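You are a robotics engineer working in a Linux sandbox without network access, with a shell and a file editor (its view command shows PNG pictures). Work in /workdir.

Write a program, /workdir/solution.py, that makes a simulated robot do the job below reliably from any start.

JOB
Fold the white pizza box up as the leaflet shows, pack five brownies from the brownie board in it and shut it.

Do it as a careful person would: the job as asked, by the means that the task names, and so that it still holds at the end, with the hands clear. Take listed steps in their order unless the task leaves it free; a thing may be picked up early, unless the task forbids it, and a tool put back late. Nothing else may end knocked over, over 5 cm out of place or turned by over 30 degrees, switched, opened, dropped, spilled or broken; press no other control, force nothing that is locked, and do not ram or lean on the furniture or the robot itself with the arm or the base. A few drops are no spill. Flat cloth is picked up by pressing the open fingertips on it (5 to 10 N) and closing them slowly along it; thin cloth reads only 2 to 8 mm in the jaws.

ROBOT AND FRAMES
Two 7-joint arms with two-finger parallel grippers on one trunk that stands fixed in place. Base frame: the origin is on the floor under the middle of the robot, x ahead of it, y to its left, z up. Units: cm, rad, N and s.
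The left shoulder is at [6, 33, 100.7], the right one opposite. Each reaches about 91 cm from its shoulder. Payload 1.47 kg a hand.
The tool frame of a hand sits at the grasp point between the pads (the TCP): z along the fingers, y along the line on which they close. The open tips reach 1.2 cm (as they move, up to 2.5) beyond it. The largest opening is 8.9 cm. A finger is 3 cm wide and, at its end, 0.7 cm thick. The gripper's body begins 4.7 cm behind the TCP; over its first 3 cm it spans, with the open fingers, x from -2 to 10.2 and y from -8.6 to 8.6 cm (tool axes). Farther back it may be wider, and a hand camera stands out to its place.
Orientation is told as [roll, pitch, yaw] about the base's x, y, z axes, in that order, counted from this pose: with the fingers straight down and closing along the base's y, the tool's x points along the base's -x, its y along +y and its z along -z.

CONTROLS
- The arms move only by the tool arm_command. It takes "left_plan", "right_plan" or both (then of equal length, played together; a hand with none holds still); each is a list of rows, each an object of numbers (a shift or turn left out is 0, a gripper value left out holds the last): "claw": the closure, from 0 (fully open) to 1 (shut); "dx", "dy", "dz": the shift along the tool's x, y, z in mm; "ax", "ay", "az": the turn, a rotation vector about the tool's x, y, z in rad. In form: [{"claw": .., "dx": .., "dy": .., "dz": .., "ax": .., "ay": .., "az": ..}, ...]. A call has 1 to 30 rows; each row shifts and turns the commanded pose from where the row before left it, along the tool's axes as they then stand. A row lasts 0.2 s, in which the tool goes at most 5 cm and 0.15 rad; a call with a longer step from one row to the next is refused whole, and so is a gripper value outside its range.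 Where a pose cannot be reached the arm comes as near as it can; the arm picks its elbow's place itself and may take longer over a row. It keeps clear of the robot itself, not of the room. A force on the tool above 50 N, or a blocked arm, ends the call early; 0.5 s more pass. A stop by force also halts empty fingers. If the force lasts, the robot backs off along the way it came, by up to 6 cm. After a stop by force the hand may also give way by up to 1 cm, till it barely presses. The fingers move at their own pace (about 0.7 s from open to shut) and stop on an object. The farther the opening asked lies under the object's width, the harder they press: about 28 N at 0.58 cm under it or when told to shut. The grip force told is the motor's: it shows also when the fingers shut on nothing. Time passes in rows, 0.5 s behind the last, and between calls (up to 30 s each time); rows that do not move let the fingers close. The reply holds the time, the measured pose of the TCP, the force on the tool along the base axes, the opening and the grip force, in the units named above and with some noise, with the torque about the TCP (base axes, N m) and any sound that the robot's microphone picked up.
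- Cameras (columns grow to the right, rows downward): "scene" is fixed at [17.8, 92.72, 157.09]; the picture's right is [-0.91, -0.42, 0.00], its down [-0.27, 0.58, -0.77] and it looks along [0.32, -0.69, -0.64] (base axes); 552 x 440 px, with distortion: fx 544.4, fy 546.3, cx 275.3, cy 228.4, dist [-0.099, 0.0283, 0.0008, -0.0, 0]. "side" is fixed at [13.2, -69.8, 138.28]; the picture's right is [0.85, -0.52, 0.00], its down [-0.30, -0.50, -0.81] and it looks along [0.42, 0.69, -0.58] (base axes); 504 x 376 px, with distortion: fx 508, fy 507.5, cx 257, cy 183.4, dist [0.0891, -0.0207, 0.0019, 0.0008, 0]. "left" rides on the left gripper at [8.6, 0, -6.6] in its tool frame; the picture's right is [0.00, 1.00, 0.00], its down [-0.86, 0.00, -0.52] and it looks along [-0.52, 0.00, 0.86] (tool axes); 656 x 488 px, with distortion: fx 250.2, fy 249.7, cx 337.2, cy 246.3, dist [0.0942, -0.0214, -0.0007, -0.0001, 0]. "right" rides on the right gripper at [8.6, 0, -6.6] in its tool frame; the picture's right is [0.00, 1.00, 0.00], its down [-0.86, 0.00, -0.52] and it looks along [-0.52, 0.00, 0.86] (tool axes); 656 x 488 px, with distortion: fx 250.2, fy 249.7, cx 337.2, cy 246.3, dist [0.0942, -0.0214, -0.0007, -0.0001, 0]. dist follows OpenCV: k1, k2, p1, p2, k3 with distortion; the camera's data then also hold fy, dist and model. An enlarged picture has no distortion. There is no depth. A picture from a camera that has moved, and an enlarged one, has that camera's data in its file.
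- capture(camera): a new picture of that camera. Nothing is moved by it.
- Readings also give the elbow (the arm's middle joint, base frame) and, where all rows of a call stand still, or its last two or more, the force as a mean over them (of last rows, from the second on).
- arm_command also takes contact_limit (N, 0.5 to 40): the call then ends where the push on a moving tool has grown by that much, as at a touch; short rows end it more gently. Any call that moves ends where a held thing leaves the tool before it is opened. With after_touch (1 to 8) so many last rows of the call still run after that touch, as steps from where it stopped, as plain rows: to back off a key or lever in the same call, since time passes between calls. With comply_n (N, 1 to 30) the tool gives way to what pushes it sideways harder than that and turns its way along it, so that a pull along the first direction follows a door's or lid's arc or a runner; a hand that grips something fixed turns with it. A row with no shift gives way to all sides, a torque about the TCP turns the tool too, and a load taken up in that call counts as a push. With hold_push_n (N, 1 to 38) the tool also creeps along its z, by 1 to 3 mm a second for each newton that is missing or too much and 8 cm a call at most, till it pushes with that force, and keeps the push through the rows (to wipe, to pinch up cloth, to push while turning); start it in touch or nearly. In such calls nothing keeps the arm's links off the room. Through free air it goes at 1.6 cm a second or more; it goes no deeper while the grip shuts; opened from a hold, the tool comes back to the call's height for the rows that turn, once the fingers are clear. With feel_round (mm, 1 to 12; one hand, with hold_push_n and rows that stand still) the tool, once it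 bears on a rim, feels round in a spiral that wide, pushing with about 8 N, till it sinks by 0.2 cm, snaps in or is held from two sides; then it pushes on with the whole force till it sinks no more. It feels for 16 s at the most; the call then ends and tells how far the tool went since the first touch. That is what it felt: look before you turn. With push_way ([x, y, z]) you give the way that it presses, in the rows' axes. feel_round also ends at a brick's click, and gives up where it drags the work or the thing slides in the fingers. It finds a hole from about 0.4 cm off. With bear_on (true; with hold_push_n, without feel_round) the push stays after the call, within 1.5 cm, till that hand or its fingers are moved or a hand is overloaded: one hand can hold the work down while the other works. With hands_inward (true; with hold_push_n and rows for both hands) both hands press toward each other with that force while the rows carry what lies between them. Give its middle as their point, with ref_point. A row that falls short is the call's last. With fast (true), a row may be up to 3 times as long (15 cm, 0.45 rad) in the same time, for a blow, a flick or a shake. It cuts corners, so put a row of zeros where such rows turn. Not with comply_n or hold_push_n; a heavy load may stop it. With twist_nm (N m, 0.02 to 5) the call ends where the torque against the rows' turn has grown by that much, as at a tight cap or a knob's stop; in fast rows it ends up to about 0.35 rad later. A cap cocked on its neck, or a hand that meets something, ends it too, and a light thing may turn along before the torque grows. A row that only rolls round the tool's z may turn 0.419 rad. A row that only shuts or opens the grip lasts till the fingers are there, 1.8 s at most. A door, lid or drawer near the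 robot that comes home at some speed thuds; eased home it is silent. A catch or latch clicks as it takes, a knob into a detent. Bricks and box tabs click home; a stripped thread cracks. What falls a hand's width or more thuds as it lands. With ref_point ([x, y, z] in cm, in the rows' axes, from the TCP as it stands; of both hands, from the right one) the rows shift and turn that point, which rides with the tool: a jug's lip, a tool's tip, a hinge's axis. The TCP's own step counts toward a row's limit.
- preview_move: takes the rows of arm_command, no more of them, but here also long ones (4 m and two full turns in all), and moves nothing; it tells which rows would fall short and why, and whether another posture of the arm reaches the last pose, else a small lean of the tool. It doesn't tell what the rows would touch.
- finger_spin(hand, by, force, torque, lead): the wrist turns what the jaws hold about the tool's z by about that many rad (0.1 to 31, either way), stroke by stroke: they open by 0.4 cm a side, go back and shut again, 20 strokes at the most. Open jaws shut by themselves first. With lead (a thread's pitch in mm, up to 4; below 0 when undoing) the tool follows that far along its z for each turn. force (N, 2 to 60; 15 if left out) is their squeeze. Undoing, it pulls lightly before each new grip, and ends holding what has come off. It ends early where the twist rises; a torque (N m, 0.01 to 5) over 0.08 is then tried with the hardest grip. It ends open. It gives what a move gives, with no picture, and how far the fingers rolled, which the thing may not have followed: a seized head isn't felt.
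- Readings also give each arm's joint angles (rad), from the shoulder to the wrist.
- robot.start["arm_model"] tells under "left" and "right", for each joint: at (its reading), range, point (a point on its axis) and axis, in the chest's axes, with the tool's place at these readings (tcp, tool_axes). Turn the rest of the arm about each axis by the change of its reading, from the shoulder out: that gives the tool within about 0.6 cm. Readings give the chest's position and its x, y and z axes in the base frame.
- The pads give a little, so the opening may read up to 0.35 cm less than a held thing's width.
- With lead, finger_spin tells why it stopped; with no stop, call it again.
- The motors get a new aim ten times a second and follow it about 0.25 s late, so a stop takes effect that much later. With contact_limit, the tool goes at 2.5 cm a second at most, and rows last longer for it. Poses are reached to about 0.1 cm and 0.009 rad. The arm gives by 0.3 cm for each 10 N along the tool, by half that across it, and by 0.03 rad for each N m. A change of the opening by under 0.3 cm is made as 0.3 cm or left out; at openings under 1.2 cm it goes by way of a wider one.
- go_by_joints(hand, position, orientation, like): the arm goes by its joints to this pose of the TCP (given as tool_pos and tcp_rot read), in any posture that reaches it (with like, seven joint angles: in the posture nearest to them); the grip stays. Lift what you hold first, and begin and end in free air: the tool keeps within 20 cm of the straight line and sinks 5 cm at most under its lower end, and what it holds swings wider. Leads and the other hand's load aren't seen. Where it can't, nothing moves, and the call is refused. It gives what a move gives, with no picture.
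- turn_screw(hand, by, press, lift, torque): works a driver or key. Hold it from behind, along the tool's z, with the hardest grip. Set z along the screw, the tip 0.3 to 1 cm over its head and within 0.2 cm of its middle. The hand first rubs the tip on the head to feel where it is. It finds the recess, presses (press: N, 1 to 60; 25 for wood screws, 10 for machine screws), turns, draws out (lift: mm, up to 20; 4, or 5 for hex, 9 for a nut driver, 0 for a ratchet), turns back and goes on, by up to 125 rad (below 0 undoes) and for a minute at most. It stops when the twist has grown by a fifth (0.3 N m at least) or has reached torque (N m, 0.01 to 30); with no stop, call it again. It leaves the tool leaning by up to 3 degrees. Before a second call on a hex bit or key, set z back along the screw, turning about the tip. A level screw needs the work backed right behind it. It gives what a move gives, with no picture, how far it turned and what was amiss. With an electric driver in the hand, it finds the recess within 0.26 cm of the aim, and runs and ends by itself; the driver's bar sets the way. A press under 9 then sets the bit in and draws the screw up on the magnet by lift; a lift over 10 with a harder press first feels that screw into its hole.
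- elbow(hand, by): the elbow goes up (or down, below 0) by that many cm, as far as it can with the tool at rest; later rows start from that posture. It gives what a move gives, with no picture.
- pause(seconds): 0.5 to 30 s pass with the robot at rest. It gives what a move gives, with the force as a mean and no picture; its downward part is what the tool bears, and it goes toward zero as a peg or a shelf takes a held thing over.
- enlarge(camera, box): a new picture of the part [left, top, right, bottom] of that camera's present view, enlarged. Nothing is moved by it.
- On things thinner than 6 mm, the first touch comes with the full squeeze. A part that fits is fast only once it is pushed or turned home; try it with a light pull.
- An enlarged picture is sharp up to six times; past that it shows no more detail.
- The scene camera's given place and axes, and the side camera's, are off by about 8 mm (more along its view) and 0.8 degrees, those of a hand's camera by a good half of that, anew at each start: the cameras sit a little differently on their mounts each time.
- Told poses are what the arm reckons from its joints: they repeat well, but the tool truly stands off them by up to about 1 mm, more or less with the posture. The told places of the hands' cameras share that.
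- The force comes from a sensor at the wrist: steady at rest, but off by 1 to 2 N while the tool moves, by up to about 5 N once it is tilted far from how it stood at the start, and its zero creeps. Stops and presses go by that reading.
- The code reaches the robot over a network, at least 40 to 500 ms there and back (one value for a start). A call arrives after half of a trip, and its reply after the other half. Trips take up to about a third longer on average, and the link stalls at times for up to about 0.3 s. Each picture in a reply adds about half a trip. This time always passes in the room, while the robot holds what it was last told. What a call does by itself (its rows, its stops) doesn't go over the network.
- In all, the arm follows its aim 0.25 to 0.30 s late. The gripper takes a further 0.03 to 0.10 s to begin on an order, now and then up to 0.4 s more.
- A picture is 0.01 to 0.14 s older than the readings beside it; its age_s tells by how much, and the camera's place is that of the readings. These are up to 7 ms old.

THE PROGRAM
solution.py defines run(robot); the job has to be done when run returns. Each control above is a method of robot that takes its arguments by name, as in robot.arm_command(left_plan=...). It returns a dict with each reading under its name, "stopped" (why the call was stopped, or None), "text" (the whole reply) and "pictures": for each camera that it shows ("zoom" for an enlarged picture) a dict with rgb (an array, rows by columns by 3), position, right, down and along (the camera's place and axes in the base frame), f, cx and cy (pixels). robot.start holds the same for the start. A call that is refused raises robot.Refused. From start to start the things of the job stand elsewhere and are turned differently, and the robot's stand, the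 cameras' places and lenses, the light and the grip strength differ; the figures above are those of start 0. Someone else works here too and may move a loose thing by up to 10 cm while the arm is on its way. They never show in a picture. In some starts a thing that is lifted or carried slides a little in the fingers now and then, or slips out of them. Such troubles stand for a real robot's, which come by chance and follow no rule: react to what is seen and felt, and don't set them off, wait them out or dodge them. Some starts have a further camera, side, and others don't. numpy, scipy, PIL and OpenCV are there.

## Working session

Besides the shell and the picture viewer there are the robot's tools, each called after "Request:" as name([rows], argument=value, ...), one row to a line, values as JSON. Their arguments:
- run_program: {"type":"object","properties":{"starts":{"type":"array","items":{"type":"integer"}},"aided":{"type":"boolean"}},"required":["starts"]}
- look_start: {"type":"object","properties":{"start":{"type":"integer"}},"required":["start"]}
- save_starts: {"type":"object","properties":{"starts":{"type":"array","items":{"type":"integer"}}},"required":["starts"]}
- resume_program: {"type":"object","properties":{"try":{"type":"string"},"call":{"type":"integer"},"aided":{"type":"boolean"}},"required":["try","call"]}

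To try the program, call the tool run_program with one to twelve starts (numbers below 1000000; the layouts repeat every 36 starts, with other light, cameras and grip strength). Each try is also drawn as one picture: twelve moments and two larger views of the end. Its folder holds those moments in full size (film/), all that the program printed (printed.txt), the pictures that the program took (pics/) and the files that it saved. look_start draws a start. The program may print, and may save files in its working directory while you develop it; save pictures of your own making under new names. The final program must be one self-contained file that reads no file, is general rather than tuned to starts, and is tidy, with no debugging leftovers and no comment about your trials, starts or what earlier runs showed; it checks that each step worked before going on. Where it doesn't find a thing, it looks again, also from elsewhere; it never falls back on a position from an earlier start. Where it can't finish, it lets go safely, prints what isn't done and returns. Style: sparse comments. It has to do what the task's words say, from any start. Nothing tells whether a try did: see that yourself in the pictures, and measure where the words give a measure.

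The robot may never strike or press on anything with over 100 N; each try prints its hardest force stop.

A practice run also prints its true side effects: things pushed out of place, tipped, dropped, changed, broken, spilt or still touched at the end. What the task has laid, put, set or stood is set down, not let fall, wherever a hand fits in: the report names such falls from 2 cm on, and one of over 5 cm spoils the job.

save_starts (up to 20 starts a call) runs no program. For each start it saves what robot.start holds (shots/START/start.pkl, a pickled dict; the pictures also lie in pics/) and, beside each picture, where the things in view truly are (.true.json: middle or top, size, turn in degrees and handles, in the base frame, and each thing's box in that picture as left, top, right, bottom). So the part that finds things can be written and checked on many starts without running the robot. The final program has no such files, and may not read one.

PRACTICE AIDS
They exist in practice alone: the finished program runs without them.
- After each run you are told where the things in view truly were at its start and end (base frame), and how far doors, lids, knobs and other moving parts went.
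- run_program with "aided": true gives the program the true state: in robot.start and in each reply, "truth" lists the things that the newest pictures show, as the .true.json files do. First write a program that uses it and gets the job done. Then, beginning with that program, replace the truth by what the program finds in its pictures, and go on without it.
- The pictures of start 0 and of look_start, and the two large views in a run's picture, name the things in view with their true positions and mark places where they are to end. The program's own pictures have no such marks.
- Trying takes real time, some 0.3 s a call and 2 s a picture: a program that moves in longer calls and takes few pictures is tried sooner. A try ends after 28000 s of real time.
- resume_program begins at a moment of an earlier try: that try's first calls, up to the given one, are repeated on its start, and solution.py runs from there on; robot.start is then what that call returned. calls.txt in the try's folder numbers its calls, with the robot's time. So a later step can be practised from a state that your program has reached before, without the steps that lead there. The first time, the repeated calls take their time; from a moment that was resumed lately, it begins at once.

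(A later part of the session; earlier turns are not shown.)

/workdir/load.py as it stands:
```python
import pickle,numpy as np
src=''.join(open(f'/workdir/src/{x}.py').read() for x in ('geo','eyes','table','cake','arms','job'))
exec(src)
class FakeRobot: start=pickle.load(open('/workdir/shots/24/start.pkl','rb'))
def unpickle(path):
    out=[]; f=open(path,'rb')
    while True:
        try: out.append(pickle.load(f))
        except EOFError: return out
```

```bash
cd /workdir && cat src/job.py | sed -n 1,520p
```

```text
def arc(out, angle):
    """The ways along and off a panel that is folded up from lying toward out."""
    return out * cos(angle) + UP * sin(angle), UP * cos(angle) - out * sin(angle)


def on_lid(wall, lid, along, off=0.0):
    """A point of the lid in the box's frame, for given folds of the back wall and the lid."""
    way, normal = arc(EY, wall + lid)
    return vec(0, WALL_Y, CARD / 2) + WALL_HIGH * arc(EY, wall)[0] + along * way + off * normal


def distance(frame, points):
    """Half the side of the largest square round a frame's origin that holds none of some points."""
    return np.abs(frame.local(points)[:, :2]).max(1).min()


def half_across(brownie, frame):
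    return BROWNIE[0] / 2 * (abs(cos(brownie.yaw - frame.yaw)) + abs(sin(brownie.yaw - frame.yaw)))


def between(start, end, count, reach=1.0):
    return [Frame(start.origin + (end.origin - start.origin) * t, start.yaw + (end.yaw - start.yaw) * t)
            for t in np.linspace(0, reach, count + 1)[1:]]


class Job:
    FLAT_ROOM = np.vstack([block(np.arange(-14, 21), np.arange(-15, 16), [0]),
                           block(np.arange(-9, 10), np.arange(-24, -15), [0]),
                           block(np.arange(-12, 13, 2), np.arange(16, 37, 2), [0])])
    LID_ROOM = np.vstack([block(np.arange(-14, 20), np.arange(-12, 32), [0]),
                          block(np.arange(-8, 9), np.arange(32, 43), [0])])

    def __init__(self, robot):
        self.robot, self.arms = robot, Arms(robot)
        self.mounts = {hand: np.zeros(6) for hand in HANDS}
        self.whites = {hand: np.ones(3) for hand in HANDS}
        self.box, self.table, self.views = None, None, []

    def at(self, *args, **options):
        return self.box.frame.aim(*args, **options)

    # Looking

    def view(self, hand, reading=None):
        reading = reading or self.robot.capture(camera=hand)
        hands = {h: (*self.arms.pose(h), self.arms.width(h)) for h in HANDS}
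        view = View(reading['pictures'][hand], hand, hands, self.mounts[hand])
        view.balance(self.whites[hand])
        return view

    def look(self, yaws, creases=()):
        """Stand the hands off and find the box again; creases: (name, lowest, highest) of uncertain folds."""
        for aside in (0, 4, -4):
            self.arms.move(**{hand: self.arms.nearer(hand, self.at(vec(aside, y, 17) + 3 * tool(yaw)[:, 0], tool(yaw), 0))
                              for hand, y, yaw in zip(HANDS, (17, -15), yaws)})
            for hand in HANDS:
                self.arms.straighten(hand)
            self.views = [self.view(hand) for hand in HANDS]
            if self.box.follow(self.views, creases):
                return
        raise GiveUp('the box was lost from sight')

    def survey(self):
        """Find the blank, the table's edge and height, and how the hand cameras sit."""
        views = [self.view(hand, self.robot.start) for hand in HANDS]
        if self.arms.where('right')[1] < -30:
            self.arms.move(right=self.arms.here('right', (0, -26 - self.arms.where('right')[1], 0))._replace(axes=tool(30)),
                           left=self.arms.here('left', 8 * EY)._replace(axes=tool(30)))
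        for aside in (0, 8, -6, 0):
            above = Frame((48, 8 + aside, USUAL_TABLE))
            for yaw, height in ((90, 23), (180, 19)):
                self.arms.move(left=above.aim((0, 16, height), tool(yaw), 0), right=above.aim((0, -16, height), tool(yaw), 0))
                views += [self.view(hand) for hand in HANDS]
            self.box = Box(Frame((56, 3, USUAL_TABLE)))
            self.box.search(views[-4:], 22, 60)
            if self.calibrate(views, True):
                height = self.feel_height()
                before = Frame((*self.box.frame.origin[:2], height), self.box.frame.yaw)
                self.look((180, 180))
                if apart(self.box.frame, before) < 2:
                    self.box.frame = before
                    self.calibrate(views, False)
                    self.table = TableTop(views, self.box)
                    return
            views = []
        raise GiveUp('the flat box was not found')

    def calibrate(self, views, height):
        for mount in self.mounts.values():
            mount[:] = 0
        self.box.fit(views, height=height, mounts=list(self.mounts.values()))
        for hand in HANDS:
            whites = [white for view in views if view.name == hand and (white := self.box.white(view)) is not None]
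            if whites:
                self.whites[hand] = np.median(whites, 0)
        for view in views:
            view.balance(self.whites[view.name])
        return all(seen > 0.5 * total - 8 for seen, total in (self.box.agreement([view]) for view in views))

    def feel_height(self):
        axes = tool(180)
        hand, y = ('right', -4) if self.arms.stretch('right', self.at((0, -4, 9), axes)) < 0.96 else ('left', 4)
        self.arms.move(trim=True, **{hand: [self.at((0, y, 9), axes, 0), self.at((0, y, 2), axes)]})
        if not self.arms.move(step=0.3, touch=3, **{hand: self.at((0, y, -1.5), axes)}):
            raise GiveUp('the table was not felt')
        self.arms.move(rest=2, **{hand: self.arms.here(hand)._replace(push=-7 * UP)})
        height = self.arms.where(hand)[2] + 0.01 * self.arms.force(hand)[2] - CARD
        self.rise(hand)
        return height

    # Small moves

    def rise(self, *hands, height=10):
        self.arms.ease_off()
        ups = {hand: max(height - self.box.frame.local(self.arms.where(hand))[2], 0.5) for hand in hands}
        self.arms.move(**{hand: [self.arms.nearer(hand, self.arms.here(hand, z * UP), 0.99) for z in (0.5, up)]
                          for hand, up in ups.items()})

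    def let_go(self):
        """Open what pinches and draw both hands straight up."""
        self.arms.ease_off()
        widths = {hand: self.arms.width(hand) for hand in HANDS}
        self.arms.move(rest=2, **{hand: self.arms.here(hand, width=width + 1.5 if 0.15 < width < 7 else width)
                                  for hand, width in widths.items()})
        self.rise(*HANDS, height=14)

    def achieve(self, what, done, act, yaws, creases=(), tries=4):
        """Act and look till it is done."""
        for _ in range(tries):
            if done():
                return
            try:
                act()
            except Trouble as trouble:
                print(f'{what}: {trouble}')
                self.let_go()
            self.look(yaws, creases)
        if not done():
            raise GiveUp(f'could not {what}')

    def hold_down(self, hand, spot, axes, push):
        """Press shut fingertips on the card."""
        place = vec(*spot, CARD + 0.6 * (abs(axes[2, 0]) * PAD + abs(axes[2, 1]) * 0.55))
        self.arms.move(trim=True, **{hand: [self.at(place + 9 * UP, axes, 0), self.at(place + UP, axes)]})
        self.arms.bear_on(hand, self.at(place, axes, push=push))

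    def pinch_front(self):
        """The right hand takes the finished front wall."""
        place, axes = FRONT_GRIP, tool(180)
        self.arms.move(right=[self.at(place + 7 * UP, axes, 3.5), self.at(place, axes)], trim=True)
        self.arms.move(right=self.at(place, axes, 0), rest=3)
        if not 0.5 < self.arms.width('right') < 1.6:
            raise Trouble('the front wall is not in the fingers')

    def unpinch(self, hand):
        self.arms.move(rest=2, **{hand: self.arms.here(hand, width=3.5)})
        self.rise(hand)

    def side_grip(self, side, angle, width=None, up=0):
        axes = turn(side * EY, 90 - angle) @ tool(90, EY, 35)
        return self.at(vec(side * SIDE_X, 5.5, CARD / 2 + up) + 2.8 * arc(side * EX, angle)[0], axes, width)

    def pinch_side(self, side, angle):
        rest = self.box.angles[f'{SIDE_NAME[side]} side']
        self.arms.move(left=[self.side_grip(side, rest, 4, up=8), self.side_grip(side, rest)], trim=True)
        self.arms.move(left=self.side_grip(side, angle, 0), rest=3)
        if not 0.12 < self.arms.width('left') < 0.8:
            raise Trouble('the side is not in the fingers')

    # Placing the blank

    def crowding(self, places, needed, liked_y, farthest):
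        """How badly places suit the box. The table's edge must not lie right under an edge to be lifted."""
        inset = self.table.inset(places)
        overlap = np.maximum(1.5 - self.table.room(places[:, None] + Frame((0, 0, 0), self.table.yaw).world(needed)), 0)
        astray = np.maximum(7.5 - inset, 0) + np.maximum(np.minimum(inset - 10.5, 17 - inset), 0)
        reach = np.linalg.norm((places - self.arms.shoulder['right'])[:, :2], axis=1)
        strain = np.maximum(places[:, 0] - 55.8, 0) + np.maximum(reach - farthest, 0)
        return (0.1 * overlap.sum(1) + 4 * astray + 2 * strain + 0.2 * np.maximum(10 - inset, 0)
                + 0.03 * (places[:, 0] - 50) ** 2 + 0.01 * (places[:, 1] - liked_y) ** 2)

    def settle(self, needed, liked_y, farthest, shift):
        places = block(np.arange(36, 62, 0.5), np.arange(-6, 20), [self.box.frame.origin[2]])
        costs = self.crowding(places, needed, liked_y, farthest)
        goal = Frame(places[costs.argmin()], self.table.yaw)

        def placed():
            frame = self.box.frame
            cost = self.crowding(frame.origin[None], needed, liked_y, farthest)[0]
            return abs(frame.yaw - goal.yaw) < 4 and cost < costs.min() + 2

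        self.achieve('move the box to a free place', placed, lambda: shift(goal), (180, 180))

    def hold_board(self):
        """Press the open right fingertips on the board, in gaps between the brownies and away from the blank."""
        brownies = self.loose(len(SLOTS))
        if len(brownies) < len(SLOTS):
            raise Trouble('the brownies are not all in sight')
        middle, tip = np.mean([b.origin for b in brownies], 0), (0, 0, tip_reach(FULL_OPEN))
        outline = cv2.convexHull(np.float32([b.origin[:2] for b in brownies]))
        lean = self.least_lean(Frame(middle + 3 * EX))
        pads = block((-PAD, 0, PAD), (-4.8, 4.8), [0])
        shafts = np.vstack([pads, pads - 2 * sin(lean) * EX])

        def room(frame, things):
            return min((distance(b, frame.world(shafts)) - 2 for b in things), default=9)

        def merit(frame):
            inside = min(cv2.pointPolygonTest(outline, tuple(p[:2]), True) for p in frame.world(pads))
            return min(inside + 2, room(frame, brownies), 1.2) + 0.1 * apart(frame, self.box.frame)

        places = middle + block(*[np.arange(-4, 4.1, 0.5)] * 2, [0])
        frames = sorted((Frame(place, yaw) for place in places for yaw in range(-90, 90, 10)), key=merit, reverse=True)
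        frame = next((f for f in frames if self.arms.stretch('right', self.over(f, lean, 6)) < 0.975), frames[0])
        axes = tool(180, -EX, lean)
        self.arms.move(right=[frame.aim(z * UP, axes, FULL_OPEN, point=tip) for z in (9, 3.2)], trim=True)
        if room(frame, brownies + find_brownies([self.view('right')], frame.origin, 10)) < 0.3:
            raise Trouble('there is no room for the fingers on the board')
        touched = self.arms.move(right=frame.aim(-UP, axes, point=tip), step=0.3, touch=3)
        if not touched or frame.local(self.arms.where('right', tip))[2] > 1 + PAD * sin(lean):
            raise Trouble('the board was not felt')
        self.arms.bear_on('right', self.arms.here('right')._replace(push=-8 * UP))

    def slide_blank(self, goal):
        """Drag the blank with a fingertip of each hand; if the board lies on it, one hand keeps that in place."""
        axes, start = tool(180), self.box.frame
        ahead = start.world(block(np.arange(-12, 12, 0.5), (-22.2, -21.7), [0]))
        if covered(self.views, ahead[self.table.inset(ahead) > 1.5]) > 0.08:
            self.hold_board()
            options, press = {'left': block((0, -3, -6), [8], [CARD])}, 25
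        else:
            options, press = {'left': block((-2, -5, -8), np.arange(31, 15, -2), [CARD]),
                              'right': block((-2, -5, -8), np.arange(-9, -1), [CARD])}, 15
        spots = {h: min(row, key=lambda s: max(self.arms.stretch(h, self.at(s + 8 * UP, axes)), 0.96))
                 for h, row in options.items()}
        self.arms.move(trim=True, **{h: [self.at(s + 8 * UP, axes, 0), self.at(s + 0.8 * UP, axes)] for h, s in spots.items()})
        self.arms.move(step=0.5, **{h: self.at(s, axes, push=-press * UP) for h, s in spots.items()})
        count = int(max(np.linalg.norm(goal.world(s) - start.world(s)) for s in spots.values()) / 2) + 1
        self.arms.move(step=2.5, **{h: [frame.aim(s, axes, push=-press * UP) for frame in between(start, goal, count, 1.17)]
                                    for h, s in spots.items()})
        self.box.frame = goal
        self.rise(*HANDS)

    def slide_box(self, goal):
        self.pinch_front()
        self.arms.move(right=[frame.aim(FRONT_GRIP + 0.05 * UP, tool(180)) for frame in between(self.box.frame, goal, 5)])
        self.box.frame = goal
        self.unpinch('right')

    # Folding

    def fold_up(self, hand, name, along, yaw, top, dwell, spot, holding):
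        """Fold a panel up to top degrees with the narrow side of shut fingers; the other hand holds a spot down."""
        panel, out = PANELS[name], PANELS[name].out
        hinge = panel.crease + along * np.abs(np.cross(out, UP))
        length = ((panel.corners - hinge) @ out).max()

        def finger(place, push=(0, 0, 0), lean=0):
            axes = tool(yaw, out, lean)
            return self.at(place, axes, 0, push, narrow_side(axes, -out))

        def move(aims, **options):
            self.arms.move(**{hand: aims}, **options)

        def on_panel(angle, radius=length):
            way, normal = arc(out, angle)
            return hinge + radius * way - CARD / 2 * normal

        def pushing(angle):
            if angle >= 90:
                return finger(on_panel(angle, length - 1.1), 3.5 * arc(out, angle)[1])
            if overhanging and angle < 48:
                lean = np.interp(angle, (14, 48), (25, 0))
                return finger(on_panel(angle) - 1.6 * arc(out, 90 - lean)[0], 4 * arc(out, angle)[1] - 2 * out, lean)
            place = on_panel(angle)
            place[2] = max(place[2] - 1.1, 0.25)
            return finger(place, -np.interp(angle, (12, 24, 48, 90), (7, 7, 5, 3.5)) * out)

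        outside = on_panel(0, length + 0.9)
        overhanging = self.table.inset(self.box.frame.world(on_panel(0))) < -1.6
        flat = self.box.angles[name] < 8 and not overhanging
        self.hold_down(HANDS[hand == 'left'], spot, holding, 9 * out - 33 * UP if flat else 2 * out - 22 * UP)
        move([finger(outside + 7.5 * UP), finger(outside + 0.7 * UP)], trim=True)
        if overhanging:
            move([finger(outside - 1.5 * UP, lean=25), pushing(0)])
        if flat:
            # Only friction can start the edge off the table; once bent, it stays high enough to push.
            def finger_place():
                return self.box.frame.local(self.arms.where(hand, finger(outside).point))

            move(finger(outside - 0.35 * UP), step=0.5, rest=1)
            floor = finger_place()[2] - 0.05 if self.arms.force(hand)[2] > 2 else -0.35
            edge, firm, extra = on_panel(0), 20, 0
            move(finger(edge + (floor - 0.1) * UP, -3 * out), step=0.8)
            for _ in range(5):
                move(finger(edge + floor * UP, -(firm + extra) * out), step=0.8)
                felt = self.box.frame.axes.T @ self.arms.force(hand)
                edge = edge + (finger_place() - edge) @ out * out
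                if length - (edge - hinge) @ out > 1.5:
                    raise Trouble(f'the edge of the {name} was not felt')
                missing = firm - felt @ out + 0.4 * max(felt[2], 0)
                if abs(missing) < 3 and felt[2] < 5:
                    break
                extra = np.clip(extra + 0.6 * missing, -4, 4)
                floor += 0.04 * max(felt[2] - 2, 0)
            hinge = hinge + edge - on_panel(0)
            for angle in (5, 12, 20, 31):
                way, normal = arc(out, angle)
                move(finger(on_panel(angle) + floor * UP, min(angle / 2, 5.5) * normal - (firm + extra) * way), step=0.25)
                thrust = self.arms.force(hand) @ self.box.frame.axes @ way
                if thrust < 5:
                    raise Trouble(f'the {name} slipped off the finger')
                extra = np.clip(extra + firm - thrust, -6, 12)
            if top < 55:
                move(finger(on_panel(top) + (floor - 0.2) * UP, -7 * out), step=0.6, rest=4)
                move([finger(outside + z * UP) for z in (3, 9)])
                return
            move([finger(on_panel(30) + 1.6 * out), finger(on_panel(0, length + 1) + 0.25 * UP)], step=0.6)
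        angles = [a for a in (14, 24, 36, 48, 60, 75, 90, 106, 122, 138, 152) if a < top - 5] + [top]
        move([pushing(a) for a in angles])
        self.arms.wait(dwell)
        self.box.angles[name] = 0.6 * (top - 8)
        back = [finger(on_panel(a, length - 1.1)) for a in (135, 110, 85, 65) if a < top]
        move(back + [finger(on_panel(0, length + 0.8) + z * UP) for z in (3.5, 8)])

    def fold_side(self, side):
        name = f'{SIDE_NAME[side]} side'

        def act():
            self.arms.move(left=self.at((side * 13, 8, 13), tool(0)), right=self.at((-5 * side, -7, 11), tool(180, -EY, 35)))
            self.fold_up('left', name, 1.5 if side > 0 else 0, 0, 145, 4, (-5 * side, -1), tool(180, -EY, 35))
            self.box.angles[name] = 79
            self.rise('right')

        self.achieve(f'fold the {name} up', lambda: self.box.angles[name] > 71, act, (20, 180), [(name, 0, 93)])

    def fold_ear(self, hand, side, end, yaw, upright, top):
        """Sweep shut fingers round an ear's crease."""
        axes, (way, inward) = tool(yaw), arc(side * EX, upright)
        hinge = vec(side * SIDE_X, end * EAR_Y, CARD / 2) + 3.6 * way

        def behind(angle, gap=0, up=0):
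            along, off = end * EY * cos(angle) + inward * sin(angle), inward * cos(angle) - end * EY * sin(angle)
            gap += CARD / 2 + PAD * abs(off @ axes[:, 0]) + 1.1 * abs(off @ axes[:, 1])
            return self.at((*(hinge + 3.6 * along - gap * off)[:2], 3 + up), axes, 0)

        self.arms.move(trim=True, **{hand: [behind(0, 1, 7), behind(0, 1)]})
        self.arms.move(step=2, **{hand: [behind(a) for a in np.linspace(0, top, 11)]})
        self.arms.wait(4)
        self.arms.move(**{hand: [behind(top - 25), behind(top - 50), behind(80), behind(80, up=7)]})

    def fold_front_ear(self, side):
        name = f'{SIDE_NAME[side]} front ear'

        def act():
            self.pinch_side(side, 85)
            self.fold_ear('right', side, -1, 90, 85, 152 if self.box.angles[name] < 45 else 160)
            self.box.angles[name] = 88
            self.unpinch('left')

        self.achieve(f'fold the {name} in', lambda: self.box.angles[name] > 76, act, (20, 90), [(name, 0, 114)])

    def bend_inner_wall(self):
        """Raise the front's free edge a little, so that open fingers can get at it."""
        def act():
            self.arms.move(left=self.at((0, -6, 12), tool(0, EY, 30)), right=self.at((0, -23, 12), tool(90)))
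            self.fold_up('right', 'inner wall', 0, 90, 47, 0, (0, -12.6), tool(0, EY, 30))
            self.box.angles.update({'wall top': 1, 'inner wall': 12})
            self.rise('left')

        self.achieve('raise the edge of the front', lambda: self.box.angles['wall top'] + self.box.angles['inner wall'] > 8,
                     act, (20, 90), [('inner wall', 0, 45)])

    def straddle(self, y, z, outside, lead=0):
        """Open right hand: one fingertip at y, z to push the front, the other outside the near side to right it."""
        tilt = np.degrees(np.arcsin(np.clip((z - 3.4) / FULL_OPEN, 0, 1)))
        axes = turn(UP, -np.degrees(np.arcsin(lead / FULL_OPEN / cos(tilt)))) @ tool(90, -EX, tilt)
        pin, reach = axes @ (0, -4.6, 1.2), max((axes @ (x, FULL_OPEN / 2, 1.2))[0] for x in (-1.4, 1.4))
        return self.at((-outside - reach, y - pin[1], z - pin[2]), axes, FULL_OPEN, point=(0, 0, 0))

    def roll_front(self):
        """Front wall up and inner wall over, with both sides held upright so that it passes between them."""
        self.pinch_side(1, 80)
        self.arms.move(right=[self.straddle(-23, 9, 11.3)._replace(axes=self.box.frame.axes @ tool(90)),
                              self.straddle(-22.8, 1.2, 11.3)], trim=True)
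        self.arms.move(right=self.straddle(-22.8, 0.3, 11.3), step=0.5)
        rising = ((-21.55, 0.3, 0), (-21.15, 0.9, 0), (-20.5, 2.6, 0), (-19.3, 4.6, 0.5), (-17.5, 6.5, 1.5),
                  (-15.35, 7.9, 2.2), (-13.05, 8.5, 2.8), (-10.65, 8.6, 3))
        self.arms.move(right=[self.straddle(y, z, 11.3, lead) for y, z, lead in rising], step=1.5)
        self.arms.move(right=self.straddle(-10.7, 7.6, 9.3, 3), left=self.side_grip(1, 89), step=1)
        # Pushed close above the wall's top, the lower of the two creases there gives first.
        for y, z, lead, push in ((-9.95, 7.3, 3, (0, 8, -3)), (-9.3, 6.75, 3, (0, 8, -5)), (-8.8, 6.0, 2.5, (0, 5, -7)),
                                 (-6.2, 5.9, 1, (0, 2, -3)), (-5.7, 4.8, 0, (0, 0, -7)), (-5.9, 4.1, 0, (0, 0, -7))):
            aim = self.straddle(y, z, 9.3, lead)
            self.arms.move(right=aim._replace(push=self.box.frame.axes @ push), step=0.8)
            if np.linalg.norm(self.arms.force('right')) > 25:
                raise Trouble('the inner wall is caught')

        def swung(angle, x=-3.5):
            axes = tool(90 + angle)
            nearest = min((axes @ (side, -y, 1.2))[1] for side in (-PAD, PAD) for y in (4.45, 5.1))
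            return self.at((x - (axes @ (0, -4.7, 1.2))[0], -7.3 - nearest, 5.0), axes, point=(0, 0, 0))

        def closing(width, x, y, z, asked=None, push=0):
            return self.at((x, y, z), tool(180), width if asked is None else asked, -push * EY,
                           (0, -width / 2, tip_reach(width)))

        self.arms.move(right=[swung(a) for a in range(0, 91, 15)] + [swung(90, -0.8)], step=2)
        for args in ((5, -0.6, -7.2, 3.4), (3.2, 0.3, -7.1, 2.3), (3, 1, -7, 0.6)):
            self.arms.move(right=closing(*args), rest=2)
        for push in (0, 4, 8, 12, 12, 16, 16):
            width = max(self.arms.width('right') - 0.8, 0.95)
            self.arms.move(right=closing(width, 1.2, -9.8 + width, 0.65, 0, push), rest=5)
            if self.arms.width('right') < 1.15:
                break
        else:
            raise Trouble('the inner wall does not come up to the front wall')
        self.arms.move(right=closing(0.95, 1.2, -8.85, 0.65, 0))
        self.unpinch('left')

    def press_tabs(self):
        """The left hand presses on the wall's top, beside the right one that pinches it, till the tabs click."""
        axes, x = tool(270, vec(-0.5, 1, 0), 35), -6.8
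        self.arms.move(left=[self.at((-4, 6, 13), tool(200), 0), self.at((x, -3, 10), axes)])
        self.arms.move(left=self.at((x, -9.4, 7.2), axes), step=1, trim=True)
        for force in (8, 16, 23, 29, 34, 38, 41, 44):
            self.arms.move(left=self.at((x, -9.4, 5.65), axes, push=-force * UP), step=0.6, rest=1)
            if self.arms.clicked:
                break
        self.arms.move(left=[self.at((x, -9.2, 6.5), axes), self.at((x, -3, 11), axes)])
        self.unpinch('right')

    def lock_front(self):
        def act():
            if self.box.angles['front wall'] > 75:
                self.pinch_front()
            else:
                self.roll_front()
            self.box.angles.update({name: 90 for name in CREASES if re.search('side|front', name)})
            self.box.angles.update({'wall top': 80, 'inner wall': 100})
            self.press_tabs()

        self.arms.clicked = False
        self.achieve('lock the front wall', lambda: self.arms.clicked and self.box.angles['front wall'] > 84, act,
                     (180, 180), [('front wall', 0, 96)], tries=3)

    def fold_back_ears(self):
        names = {side: f'{word} back ear' for side, word in SIDE_NAME.items()}

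        def act():
            self.pinch_front()
            for side, name in names.items():
                if self.box.angles[name] < 84:
                    self.fold_ear('left', side, 1, 270, 90, 158 if self.box.angles[name] < 45 else 166)
                    self.box.angles[name] = 92
            self.unpinch('right')

        self.achieve('fold the back ears in', lambda: all(self.box.angles[name] >= 84 for name in names.values()), act,
                     (180, 180), [(name, 0, 120) for name in names.values()])

    def fold_on_lid(self, name, along, yaw, top, dwell):
        axes, out = tool(180, -EY, 32), PANELS[name].out
        self.arms.move(left=self.at((13 * out[0], 30, 14), tool(yaw)), right=self.at((-3 * out[0], 14, 12), axes))
        self.fold_up('left', name, along, yaw, top, dwell, (-3 * out[0], 22), axes)
        self.rise('right')
        self.arms.move(left=self.at((8 * out[0], 30, 15), tool(yaw)), right=self.at((0, 0, 15), tool(180)))

    def fold_flap(self):
        """The flap is creased only lightly: its spring against the front wall keeps the lid shut."""
        self.achieve('fold the flap up', lambda: self.box.angles['flap'] > 36,
                     lambda: self.fold_on_lid('flap', 0, 270, 92, 0.5), (180, 180), [('flap', 0, 75)])

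    def fold_wing(self, side):
        name = f'{SIDE_NAME[side]} wing'
        self.achieve(f'fold the {name} up', lambda: self.box.angles[name] > 87,
                     lambda: self.fold_on_lid(name, 25.5, 0, 162, 5), (20, 180), [(name, 0, 111)])

    def raise_back(self):
        flap = self.box.angles['flap'] + 5

        def by_flap(angle, width=None, off=0):
            way = arc(EY, angle + flap)[0]
            return self.at(on_lid(angle, 0, FLAP_Y - LID_Y) + (2.2 + off) * way, turn(EX, angle + flap - 90) @ tool(180), width)

        def act():
            self.pinch_front()
            rest = self.box.angles['back wall']
            self.arms.move(left=[self.at((0, 34, 16), tool(180)), by_flap(rest, 3, 7), by_flap(rest)])
            self.arms.move(left=by_flap(rest, 0), rest=3)
            self.arms.move(left=[by_flap(a) for a in np.linspace(rest, 65, 8)[1:]], step=3.5)
            self.arms.wait(2)
            self.arms.move(left=[by_flap(a) for a in (52, 39, 26)], step=3.5)
            self.arms.move(left=by_flap(26, 3.5), rest=3)
            self.arms.move(left=by_flap(24, off=6))
            self.box.angles.update({'back wall': 18, 'lid': -1})
            self.unpinch('right')

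        self.achieve('raise the back wall', lambda: self.box.angles['back wall'] > 9, act, (180, 180), [('back wall', 0, 45)])

    # Packing

    def look_down(self, x, y):
        """The right camera's view of a place; the wrist stays well out and tilts to it."""
        lean = np.clip(1.5 * (x - 60), -16, 24)
        self.arms.move(right=Frame((56, y, self.box.frame.origin[2])).aim((27 * sin(lean), 0, 20), tool(180, -EX, lean), 0))
        self.arms.straighten('right')
        return self.view('right')

    def in_box(self, brownie, margin=0):
        return np.abs(self.box.frame.local(brownie.origin)[:2]).max() < SIDE_X - 1.5 + margin

    def packed(self, expected):
        """The brownies that lie in the box."""
        views = []
        for spot in ((3, -2, 0), (-3, 4, 0), (8, -7, 0)):
            views.append(self.look_down(*self.box.frame.world(spot)[:2]))
            if len(views) == 1 and not self.box.follow(views):
                self.look((180, 180))
```

```bash
cd /workdir && cat src/job.py | sed -n 520,770p; cat src/patch.py; cat t_cake.py t_level.py
```

```text
                self.look((180, 180))
                continue
            found = [b for b in find_brownies(views, self.box.frame.origin + CARD * UP, 11) if self.in_box(b)]
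            if len(found) >= expected:
                break
        return found

    def loose(self, wanted, empty=()):
        """The brownies that lie outside the box; empty: places where a close look showed none."""
        origin, views = self.box.frame.origin, []
        edge = origin[0] - self.table.inset(origin)
        for ahead, y in ((30, -28), (14, -28), (20, -12), (40, -22), (20, -37), (8, -20), (20, 2)):
            views.append(self.look_down(edge + ahead, y))
            found = [b for b in find_brownies(views, vec(edge + 25, -22, origin[2] + BOARD), 38)
                     if self.table.inset(b.origin) > 0 and not self.in_box(b, 2)
                     and all(apart(b, place) > 2 for place in empty)]
            if len(found) >= wanted:
                break
        return found

    def free_slot(self, packed):
        """A place in the box with room for a brownie and the fingers."""
        for slot in [*SLOTS, *block((6.2, -6.2, 4, -4, 2, -2, 0), (5, -4, 0.5), [0])[:, :2]]:
            place = Frame(self.box.frame.world((*slot, CARD)), self.box.frame.yaw)
            if all((np.abs(place.local(b.origin)[:2]) - half_across(b, place) > (2.2, 3.4)).any() for b in packed):
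                return place
        raise GiveUp('there is no room for another brownie')

    @staticmethod
    def over(frame, lean, height, width=None):
        """Fingers square to a frame and leant about their closing line, their lowest corners at a height."""
        return frame.aim((0.3 * sin(lean), 0, height + PAD * sin(lean)), tool(180, -EX, lean), width)

    def least_lean(self, frame):
        return next((lean for lean in range(0, 50, 4) if self.arms.stretch('right', self.over(frame, lean, 6)) < 0.965), 50)

    def finger_room(self, frame, lean, others):
        """How far fingers that are open round a brownie stay from the other ones and from the box."""
        points = frame.world(block((-PAD - 1.5 * sin(lean), 0, PAD), (-4.2, -3, 3, 4.2), [0]))
        return min(distance(self.box.frame, points) - 10, *[distance(b, points) - 2 for b in others], 9)

    def grasp(self, brownie, others):
        """The frame and the lean with which to take a brownie: crosswise if only that leaves the fingers room."""
        frames = [Frame(brownie.origin, (brownie.yaw + 45) % 90 - 45 + quarter) for quarter in (0, 90, -90)]
        grasps = [(frame, self.least_lean(frame)) for frame in frames]
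        return next((g for g in grasps if g[1] < 45 and self.finger_room(*g, others) > 0.2), grasps[0])

    def look_closely(self, brownie):
        """The loose brownies that the right camera shows from close above one, the nearest first."""
        near = find_brownies([self.view('right')], vec(*brownie.origin[:2], self.box.frame.origin[2]), 14, (BOARD, 0))
        return sorted((b for b in near if not self.in_box(b, 2)), key=lambda b: apart(b, brownie))

    def nudge(self, frame, lean, goal):
        """Slide a brownie with a light touch on its top."""
        self.arms.move(right=[self.over(frame, lean, 9, 0), self.over(frame, lean, 2.7)], trim=True)
        self.arms.move(right=[self.over(frame, lean, 1.5), self.over(goal, lean, 1.5), self.over(goal, lean, 2.7)], step=0.3, touch=5)
        self.rise('right')

    def make_room(self, frame, lean, others):
        """Slide a brownie to where the fingers get round it; returns that place."""
        for shift in sorted(block(np.arange(-4.5, 1.1, 0.5), np.arange(-3, 3.1, 0.5), [0]), key=np.linalg.norm):
            goal = Frame(frame.world(shift), frame.yaw)
            if self.finger_room(goal, lean, others) > 0.6 and all(apart(goal, b) > min(apart(frame, b), 5.5) for b in others):
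                self.nudge(frame, lean, goal)
                return goal
        raise Trouble('the brownie is hemmed in')

    def clear_walls(self, packed):
        """Slide a brownie that lies in the way of the lid's wings or flap inward. True if there was one."""
        box = self.box.frame
        for brownie in packed:
            half, (x, y, z) = half_across(brownie, box), box.local(brownie.origin)
            inward = vec(np.clip(x, half - 7.8, 7.8 - half), max(y, half - 6.6), z)
            if np.linalg.norm(inward - (x, y, z)) > 0.5:
                self.nudge(Frame(brownie.origin, box.yaw), 0, Frame(box.world(inward), box.yaw))
                return True
        return False

    def holds_brownie(self):
        """The squeeze is hardly above the reading's noise, so a low reading is taken again."""
        readings = [self.arms.grip('right')]
        while readings[0] < 1 and len(readings) < 4:
            self.arms.wait(0.5)
            readings.append(self.arms.grip('right'))
        return np.mean(readings) > 0.55

    def close_round(self, frame, lean):
        """Lower the fingers and grip gently; returns the grasp's frame, or None if they land on more than the board."""
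        if self.arms.move(right=[self.over(frame, lean, z) for z in (2.3, 0.35)], step=0.4, touch=4):
            height = self.arms.where('right', (0, 0, tip_reach(6)))[2] - PAD * sin(lean)
            if height > self.box.frame.origin[2] + BOARD + 0.15:
                return None
            frame = Frame((*frame.origin[:2], height - 0.15), frame.yaw)
        self.arms.move(right=self.over(frame, lean, 0.35, 3.55), rest=4)
        return frame

    def take(self, brownie, others):
        """Come down with two close looks and grip. Returns the frame and the lean of the grasp."""
        for _ in range(5):
            frame, lean = self.grasp(brownie, others)
            self.arms.move(right=self.over(frame, lean, 11, 6))
            for height, slack in ((6, 2), (2.7, 0.7)):
                self.arms.move(right=self.over(frame, lean, height), trim=True)
                near = self.look_closely(brownie)
                if not near:
                    return None
                brownie, others = near[0], near[1:] + [b for b in others if all(apart(b, seen) > 3 for seen in near)]
                if apart(brownie, frame) > slack:
                    break
                frame = Frame(brownie.origin, frame.yaw + (brownie.yaw - frame.yaw + 45) % 90 - 45)
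            else:
                if self.finger_room(frame, lean, others) < 0:
                    if self.finger_room(*self.grasp(brownie, others), others) < 0.2:
                        brownie = self.make_room(frame, lean, others)
                elif grasp := self.close_round(frame, lean):
                    return grasp, lean
                else:
                    others += [Frame(frame.world(side * 5 * EY), frame.yaw) for side in (-1, 1)]
            self.rise('right')
        raise Trouble('the fingers do not get round the brownie')

    def carry(self, source, lean, target):
        clear = WALL_HIGH + 1.4
        gate = Frame(self.box.frame.world((self.box.frame.local(target.origin)[0], -12.5, CARD)), target.yaw)
        for aim in (self.over(source, lean, 1.5), self.over(source, lean, clear + target.origin[2] - source.origin[2]),
                    self.over(gate, lean, clear), self.over(target, lean, clear), self.over(target, lean, 2.6)):
            self.arms.move(right=aim, step=3)
            if not self.holds_brownie():
                raise Trouble('the brownie is not in the fingers')
        self.arms.move(right=self.over(target, lean, 0.4), step=0.5, touch=4)
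        if target.local(self.arms.where('right'))[2] > 1.5 + PAD * sin(lean):
            self.arms.move(right=[self.over(target, lean, clear), self.over(source, lean, clear), self.over(source, lean, 0.4)], step=3)
            raise Trouble('something is in the way of the brownie')
        self.arms.move(right=self.arms.here('right', width=4.9), rest=2)
        self.arms.move(right=self.over(target, lean, 9))

    def pack(self):
        """The farthest brownie goes first and to the far side, where the hand has room to lean."""
        carried, empty = 0, []
        for _ in range(14):
            packed = self.packed(carried)
            if self.clear_walls(packed):
                packed = self.packed(carried)
            missing = max(len(SLOTS) - len(packed), 0)
            loose = self.loose(missing, empty) if missing else []
            if not loose:
                if len(packed) >= len(SLOTS):
                    return
                if not empty:
                    break
                empty.clear()
                continue
            (*others, brownie), slot = sorted(loose, key=lambda b: b.origin[0]), self.free_slot(packed)
            try:
                if grasp := self.take(brownie, others):
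                    self.carry(*grasp, slot)
                    carried += 1
                else:
                    empty.append(brownie)
                    self.rise('right')
            except Trouble as trouble:
                print(f'pack a brownie: {trouble}')
                self.let_go()
        raise GiveUp('could not pack five brownies')

    # Shutting

    def shut_lid(self):
        def right(y, z, lean, press=0):
            axes = tool(90, -EY, lean)
            return self.at((0, y, z), axes, 6, -press * UP, narrow_side(axes, EY, 6))

        def left(place, lean=19, press=0):
            axes = tool(270, EY, lean)
            return self.at(place, axes, 0, -press * UP, narrow_side(axes, -EY))

        def under_edge(wall, lean):
            return left(on_lid(wall, 0, FLAP_Y - LID_Y, -CARD / 2) - 3 * vec(0, sin(lean), cos(lean)), lean)

        def outside(lid, along, press=0, wall=90):
            return left(on_lid(wall, lid, along, -CARD / 2), press=press)

        move = self.arms.move
        rest = self.box.angles['back wall']
        edge = on_lid(rest, 0, FLAP_Y - LID_Y)
        low = max(edge[2] - 3.5, 0.5)
        move(right=[right(-13, 12, 10), right(-11.5, 8, 30), right(-10.6, 3, 30), right(-9.85, 3, 30)],
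             left=[left((0, 38, 18), 10), left((0, 39, low + 7), 35), left((0, 37, low + 2), 35), left((0, edge[1] + 0.5, low), 35)])
        move(left=[under_edge(wall, lean) for wall, lean in ((12, 35), (25, 35), (35, 30), (45, 25), (55, 20), (65, 19))
                   if wall > rest], step=3)
        move(left=[outside(0, 15, wall=75), outside(0, 14, wall=89), outside(15, 14), outside(25, 14)], step=3)
        move(left=[outside(lid, 14) for lid in (35, 45, 55, 65, 71)], step=2)
        move(left=[outside(71, t) for t in (10, 6, 4)] + [outside(71, 2.6, 4), outside(71, 2, 15)], step=1.5)
        move(right=[right(-12.8, 4, 25), right(-12.6, 7.4, 10)], step=2)
        move(right=[right(y, z, 10) for y, z in ((-11, 7.3), (-10.2, 6.6), (-9.3, 6.1), (-8.4, 5.9))], step=0.5)
        move(right=right(-8.4, 5.65, 10, 8), rest=2)
        move(left=[outside(71, 3, 3), outside(71, 12)], step=2)
        for lid in (74, 77, 80, 83):
            move(left=outside(lid, 12))
        move(right=[right(-8.6, 6.2, 10), right(-12, 9, 15), right(-15, 13, 10)])
        move(left=[outside(88, 12), outside(90, 12, 8)], step=0.5)
        self.arms.wait(4)
        self.box.angles.update({'back wall': 90, 'lid': 90, 'flap': 88, 'near wing': 90, 'far wing': 90})
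        self.rise('left', height=12)

    def shut(self):
        self.achieve('shut the lid', lambda: self.box.angles['back wall'] + self.box.angles['lid'] > 175, self.shut_lid,
                     (180, 180), [('lid', 0, 96)], tries=1)

    def steps(self):
        return [('find the flat box', self.survey),
                ('lay it out', lambda: self.settle(self.FLAT_ROOM, 10, 68, self.slide_blank)),
                ('near side up', lambda: self.fold_side(-1)),
                ('far side up', lambda: self.fold_side(1)),
                ('near front ear in', lambda: self.fold_front_ear(-1)),
                ('far front ear in', lambda: self.fold_front_ear(1)),
                ('edge of the front up', self.bend_inner_wall),
                ('front wall up and locked', self.lock_front),
                ('make room for the lid', lambda: self.settle(self.LID_ROOM, 1, 62, self.slide_box)),
                ('back ears in', self.fold_back_ears),
                ('flap up', self.fold_flap),
                ('near wing up', lambda: self.fold_wing(-1)),
                ('far wing up', lambda: self.fold_wing(1)),
                ('back wall up', self.raise_back),
                ('pack five brownies', self.pack),
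                ('shut the lid', self.shut)]


def run(robot):
    job = Job(robot)
    steps = job.steps()
    for index, (_, step) in enumerate(steps):
        try:
            step()
        except (GiveUp, Trouble, robot.Refused) as reason:
            print(f'Stopped: {reason}. Not done:', ', '.join(name for name, _ in steps[index:]))
            try:
                job.let_go()
            except (Trouble, robot.Refused):
                print('The hands could not be drawn clear.')
            return
    print('The box is folded, holds five brownies and is shut.')
_carry = Job.carry
DROPS = {1: (2, -13.2), 3: 'edge', 5: (-6.6, -6.2), 6: (1, -9.6)}
def carry(s, source, lean, target):
    D.k = getattr(D, 'k', 0) + 1; d = DROPS.get(D.k)
    if d is None: return _carry(s, source, lean, target)
    f = Frame((55.6 + 7.2 * .326, -24.3 + 7.2 * .946, 74.3), 5) if d == 'edge' else Frame(s.box.frame.world((*d, CARD)), 10)
    s.arms.move(right=[s.over(source, lean, 1.5), s.over(source, lean, 6), s.over(f, lean, 6.5)], step=3)
    s.arms.move(right=s.over(f, lean, 6.5, 5), rest=3); log('DROP', D.k, d, f.origin)
    raise Trouble('the brownie is not in the fingers')
Job.carry = carry
from load import *
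import sys,time,glob,json
def views_of(run):
    out={}
    for e in unpickle(f'runs/{run}/views.pkl'):
        if e[0]=='view':
            _,id,p,name,hands,mount,white,truth,step=e
            p=dict(p,rgb=cv2.imread(f'runs/{run}/snap_{id}.png')[:,:,::-1])
            v=View(p,name,hands,mount); v.balance(white); v.truth=truth; v.step=step; v.id=id; out[id]=v
    return out
def report(v,T):
    t0=time.time(); P=DarkPatches(v); out=list(P.brownies(vec(58,-15,75),40))
    s=''
    for f,seen in out:
        c=min(T,key=lambda t:np.linalg.norm(f.origin-t['centre'])); e=f.origin+(0,0,.9)-c['centre']
        r,g,b=np.median(v.at(v.colour,v.project(f.world(P.TOP))),0)
        s+=f" [{np.linalg.norm(e[:2]):.1f} {(f.yaw-c['yaw']+45)%90-45:.0f} s{seen:.2f} {r/g:.1f} {g/v.light:.2f}]"
    vis=sum(P.rim(Frame(np.subtract(t['centre'],(0,0,.9)),t['yaw']))[1].mean()>.9 for t in T)
    return f'{len(out)}/{vis}'+s
if __name__=='__main__':
  if sys.argv[1]=='shots':
    for s in range(36):
        st=pickle.load(open(f'shots/{s}/start.pkl','rb')); T=json.load(open(f'shots/{s}/pics/000_right.true.json')); T=[x for x in T.values() if isinstance(x,list) and x and isinstance(x[0],dict)]; T=T[0] if T else []
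        T=[t for t in T if t['name']=='brownie']
        R=type('R',(),{'start':st}); j=Job(R); v=j.view('right',st)
        if T: print(s,report(v,T))
  else:
    for id,v in views_of(sys.argv[1]).items():
        T=[t for t in v.truth or [] if t['name']=='brownie']
        if T and 'pack' in v.step: print(id,report(v,T))
from t_cake import *
from collections import Counter
C=Counter()
for run in sorted(x.split('/')[1] for x in glob.glob('runs/073*')+glob.glob('runs/070*')):
    V=views_of(run)
    for id,v in V.items():
        T=[t for t in v.truth or [] if t['name']=='brownie']
        if not T or 'pack' not in v.step or v.place[2]>95: continue
        c=min(T,key=lambda t:np.linalg.norm(np.subtract(t['centre'],v.place)[:2]+(8,0)))
        foot=np.subtract(c['centre'],(0,0,.9))
        for kind,lv in (('board',(0,-1)),('table',(1,0))):
            for b in find_brownies([v],foot,14,lv):
                t=min(T,key=lambda t:np.linalg.norm(b.origin-t['centre']))
                if t['centre'][2]<75.5: continue
                C[kind,'target' if t is c else 'other','high' if v.place[2]>88.5 else 'low',abs(b.origin[2]-foot[2])<.1]+=1
        if run.endswith('44') and int(id[:3])>320: break
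for k in sorted(C): print(k,C[k])
```

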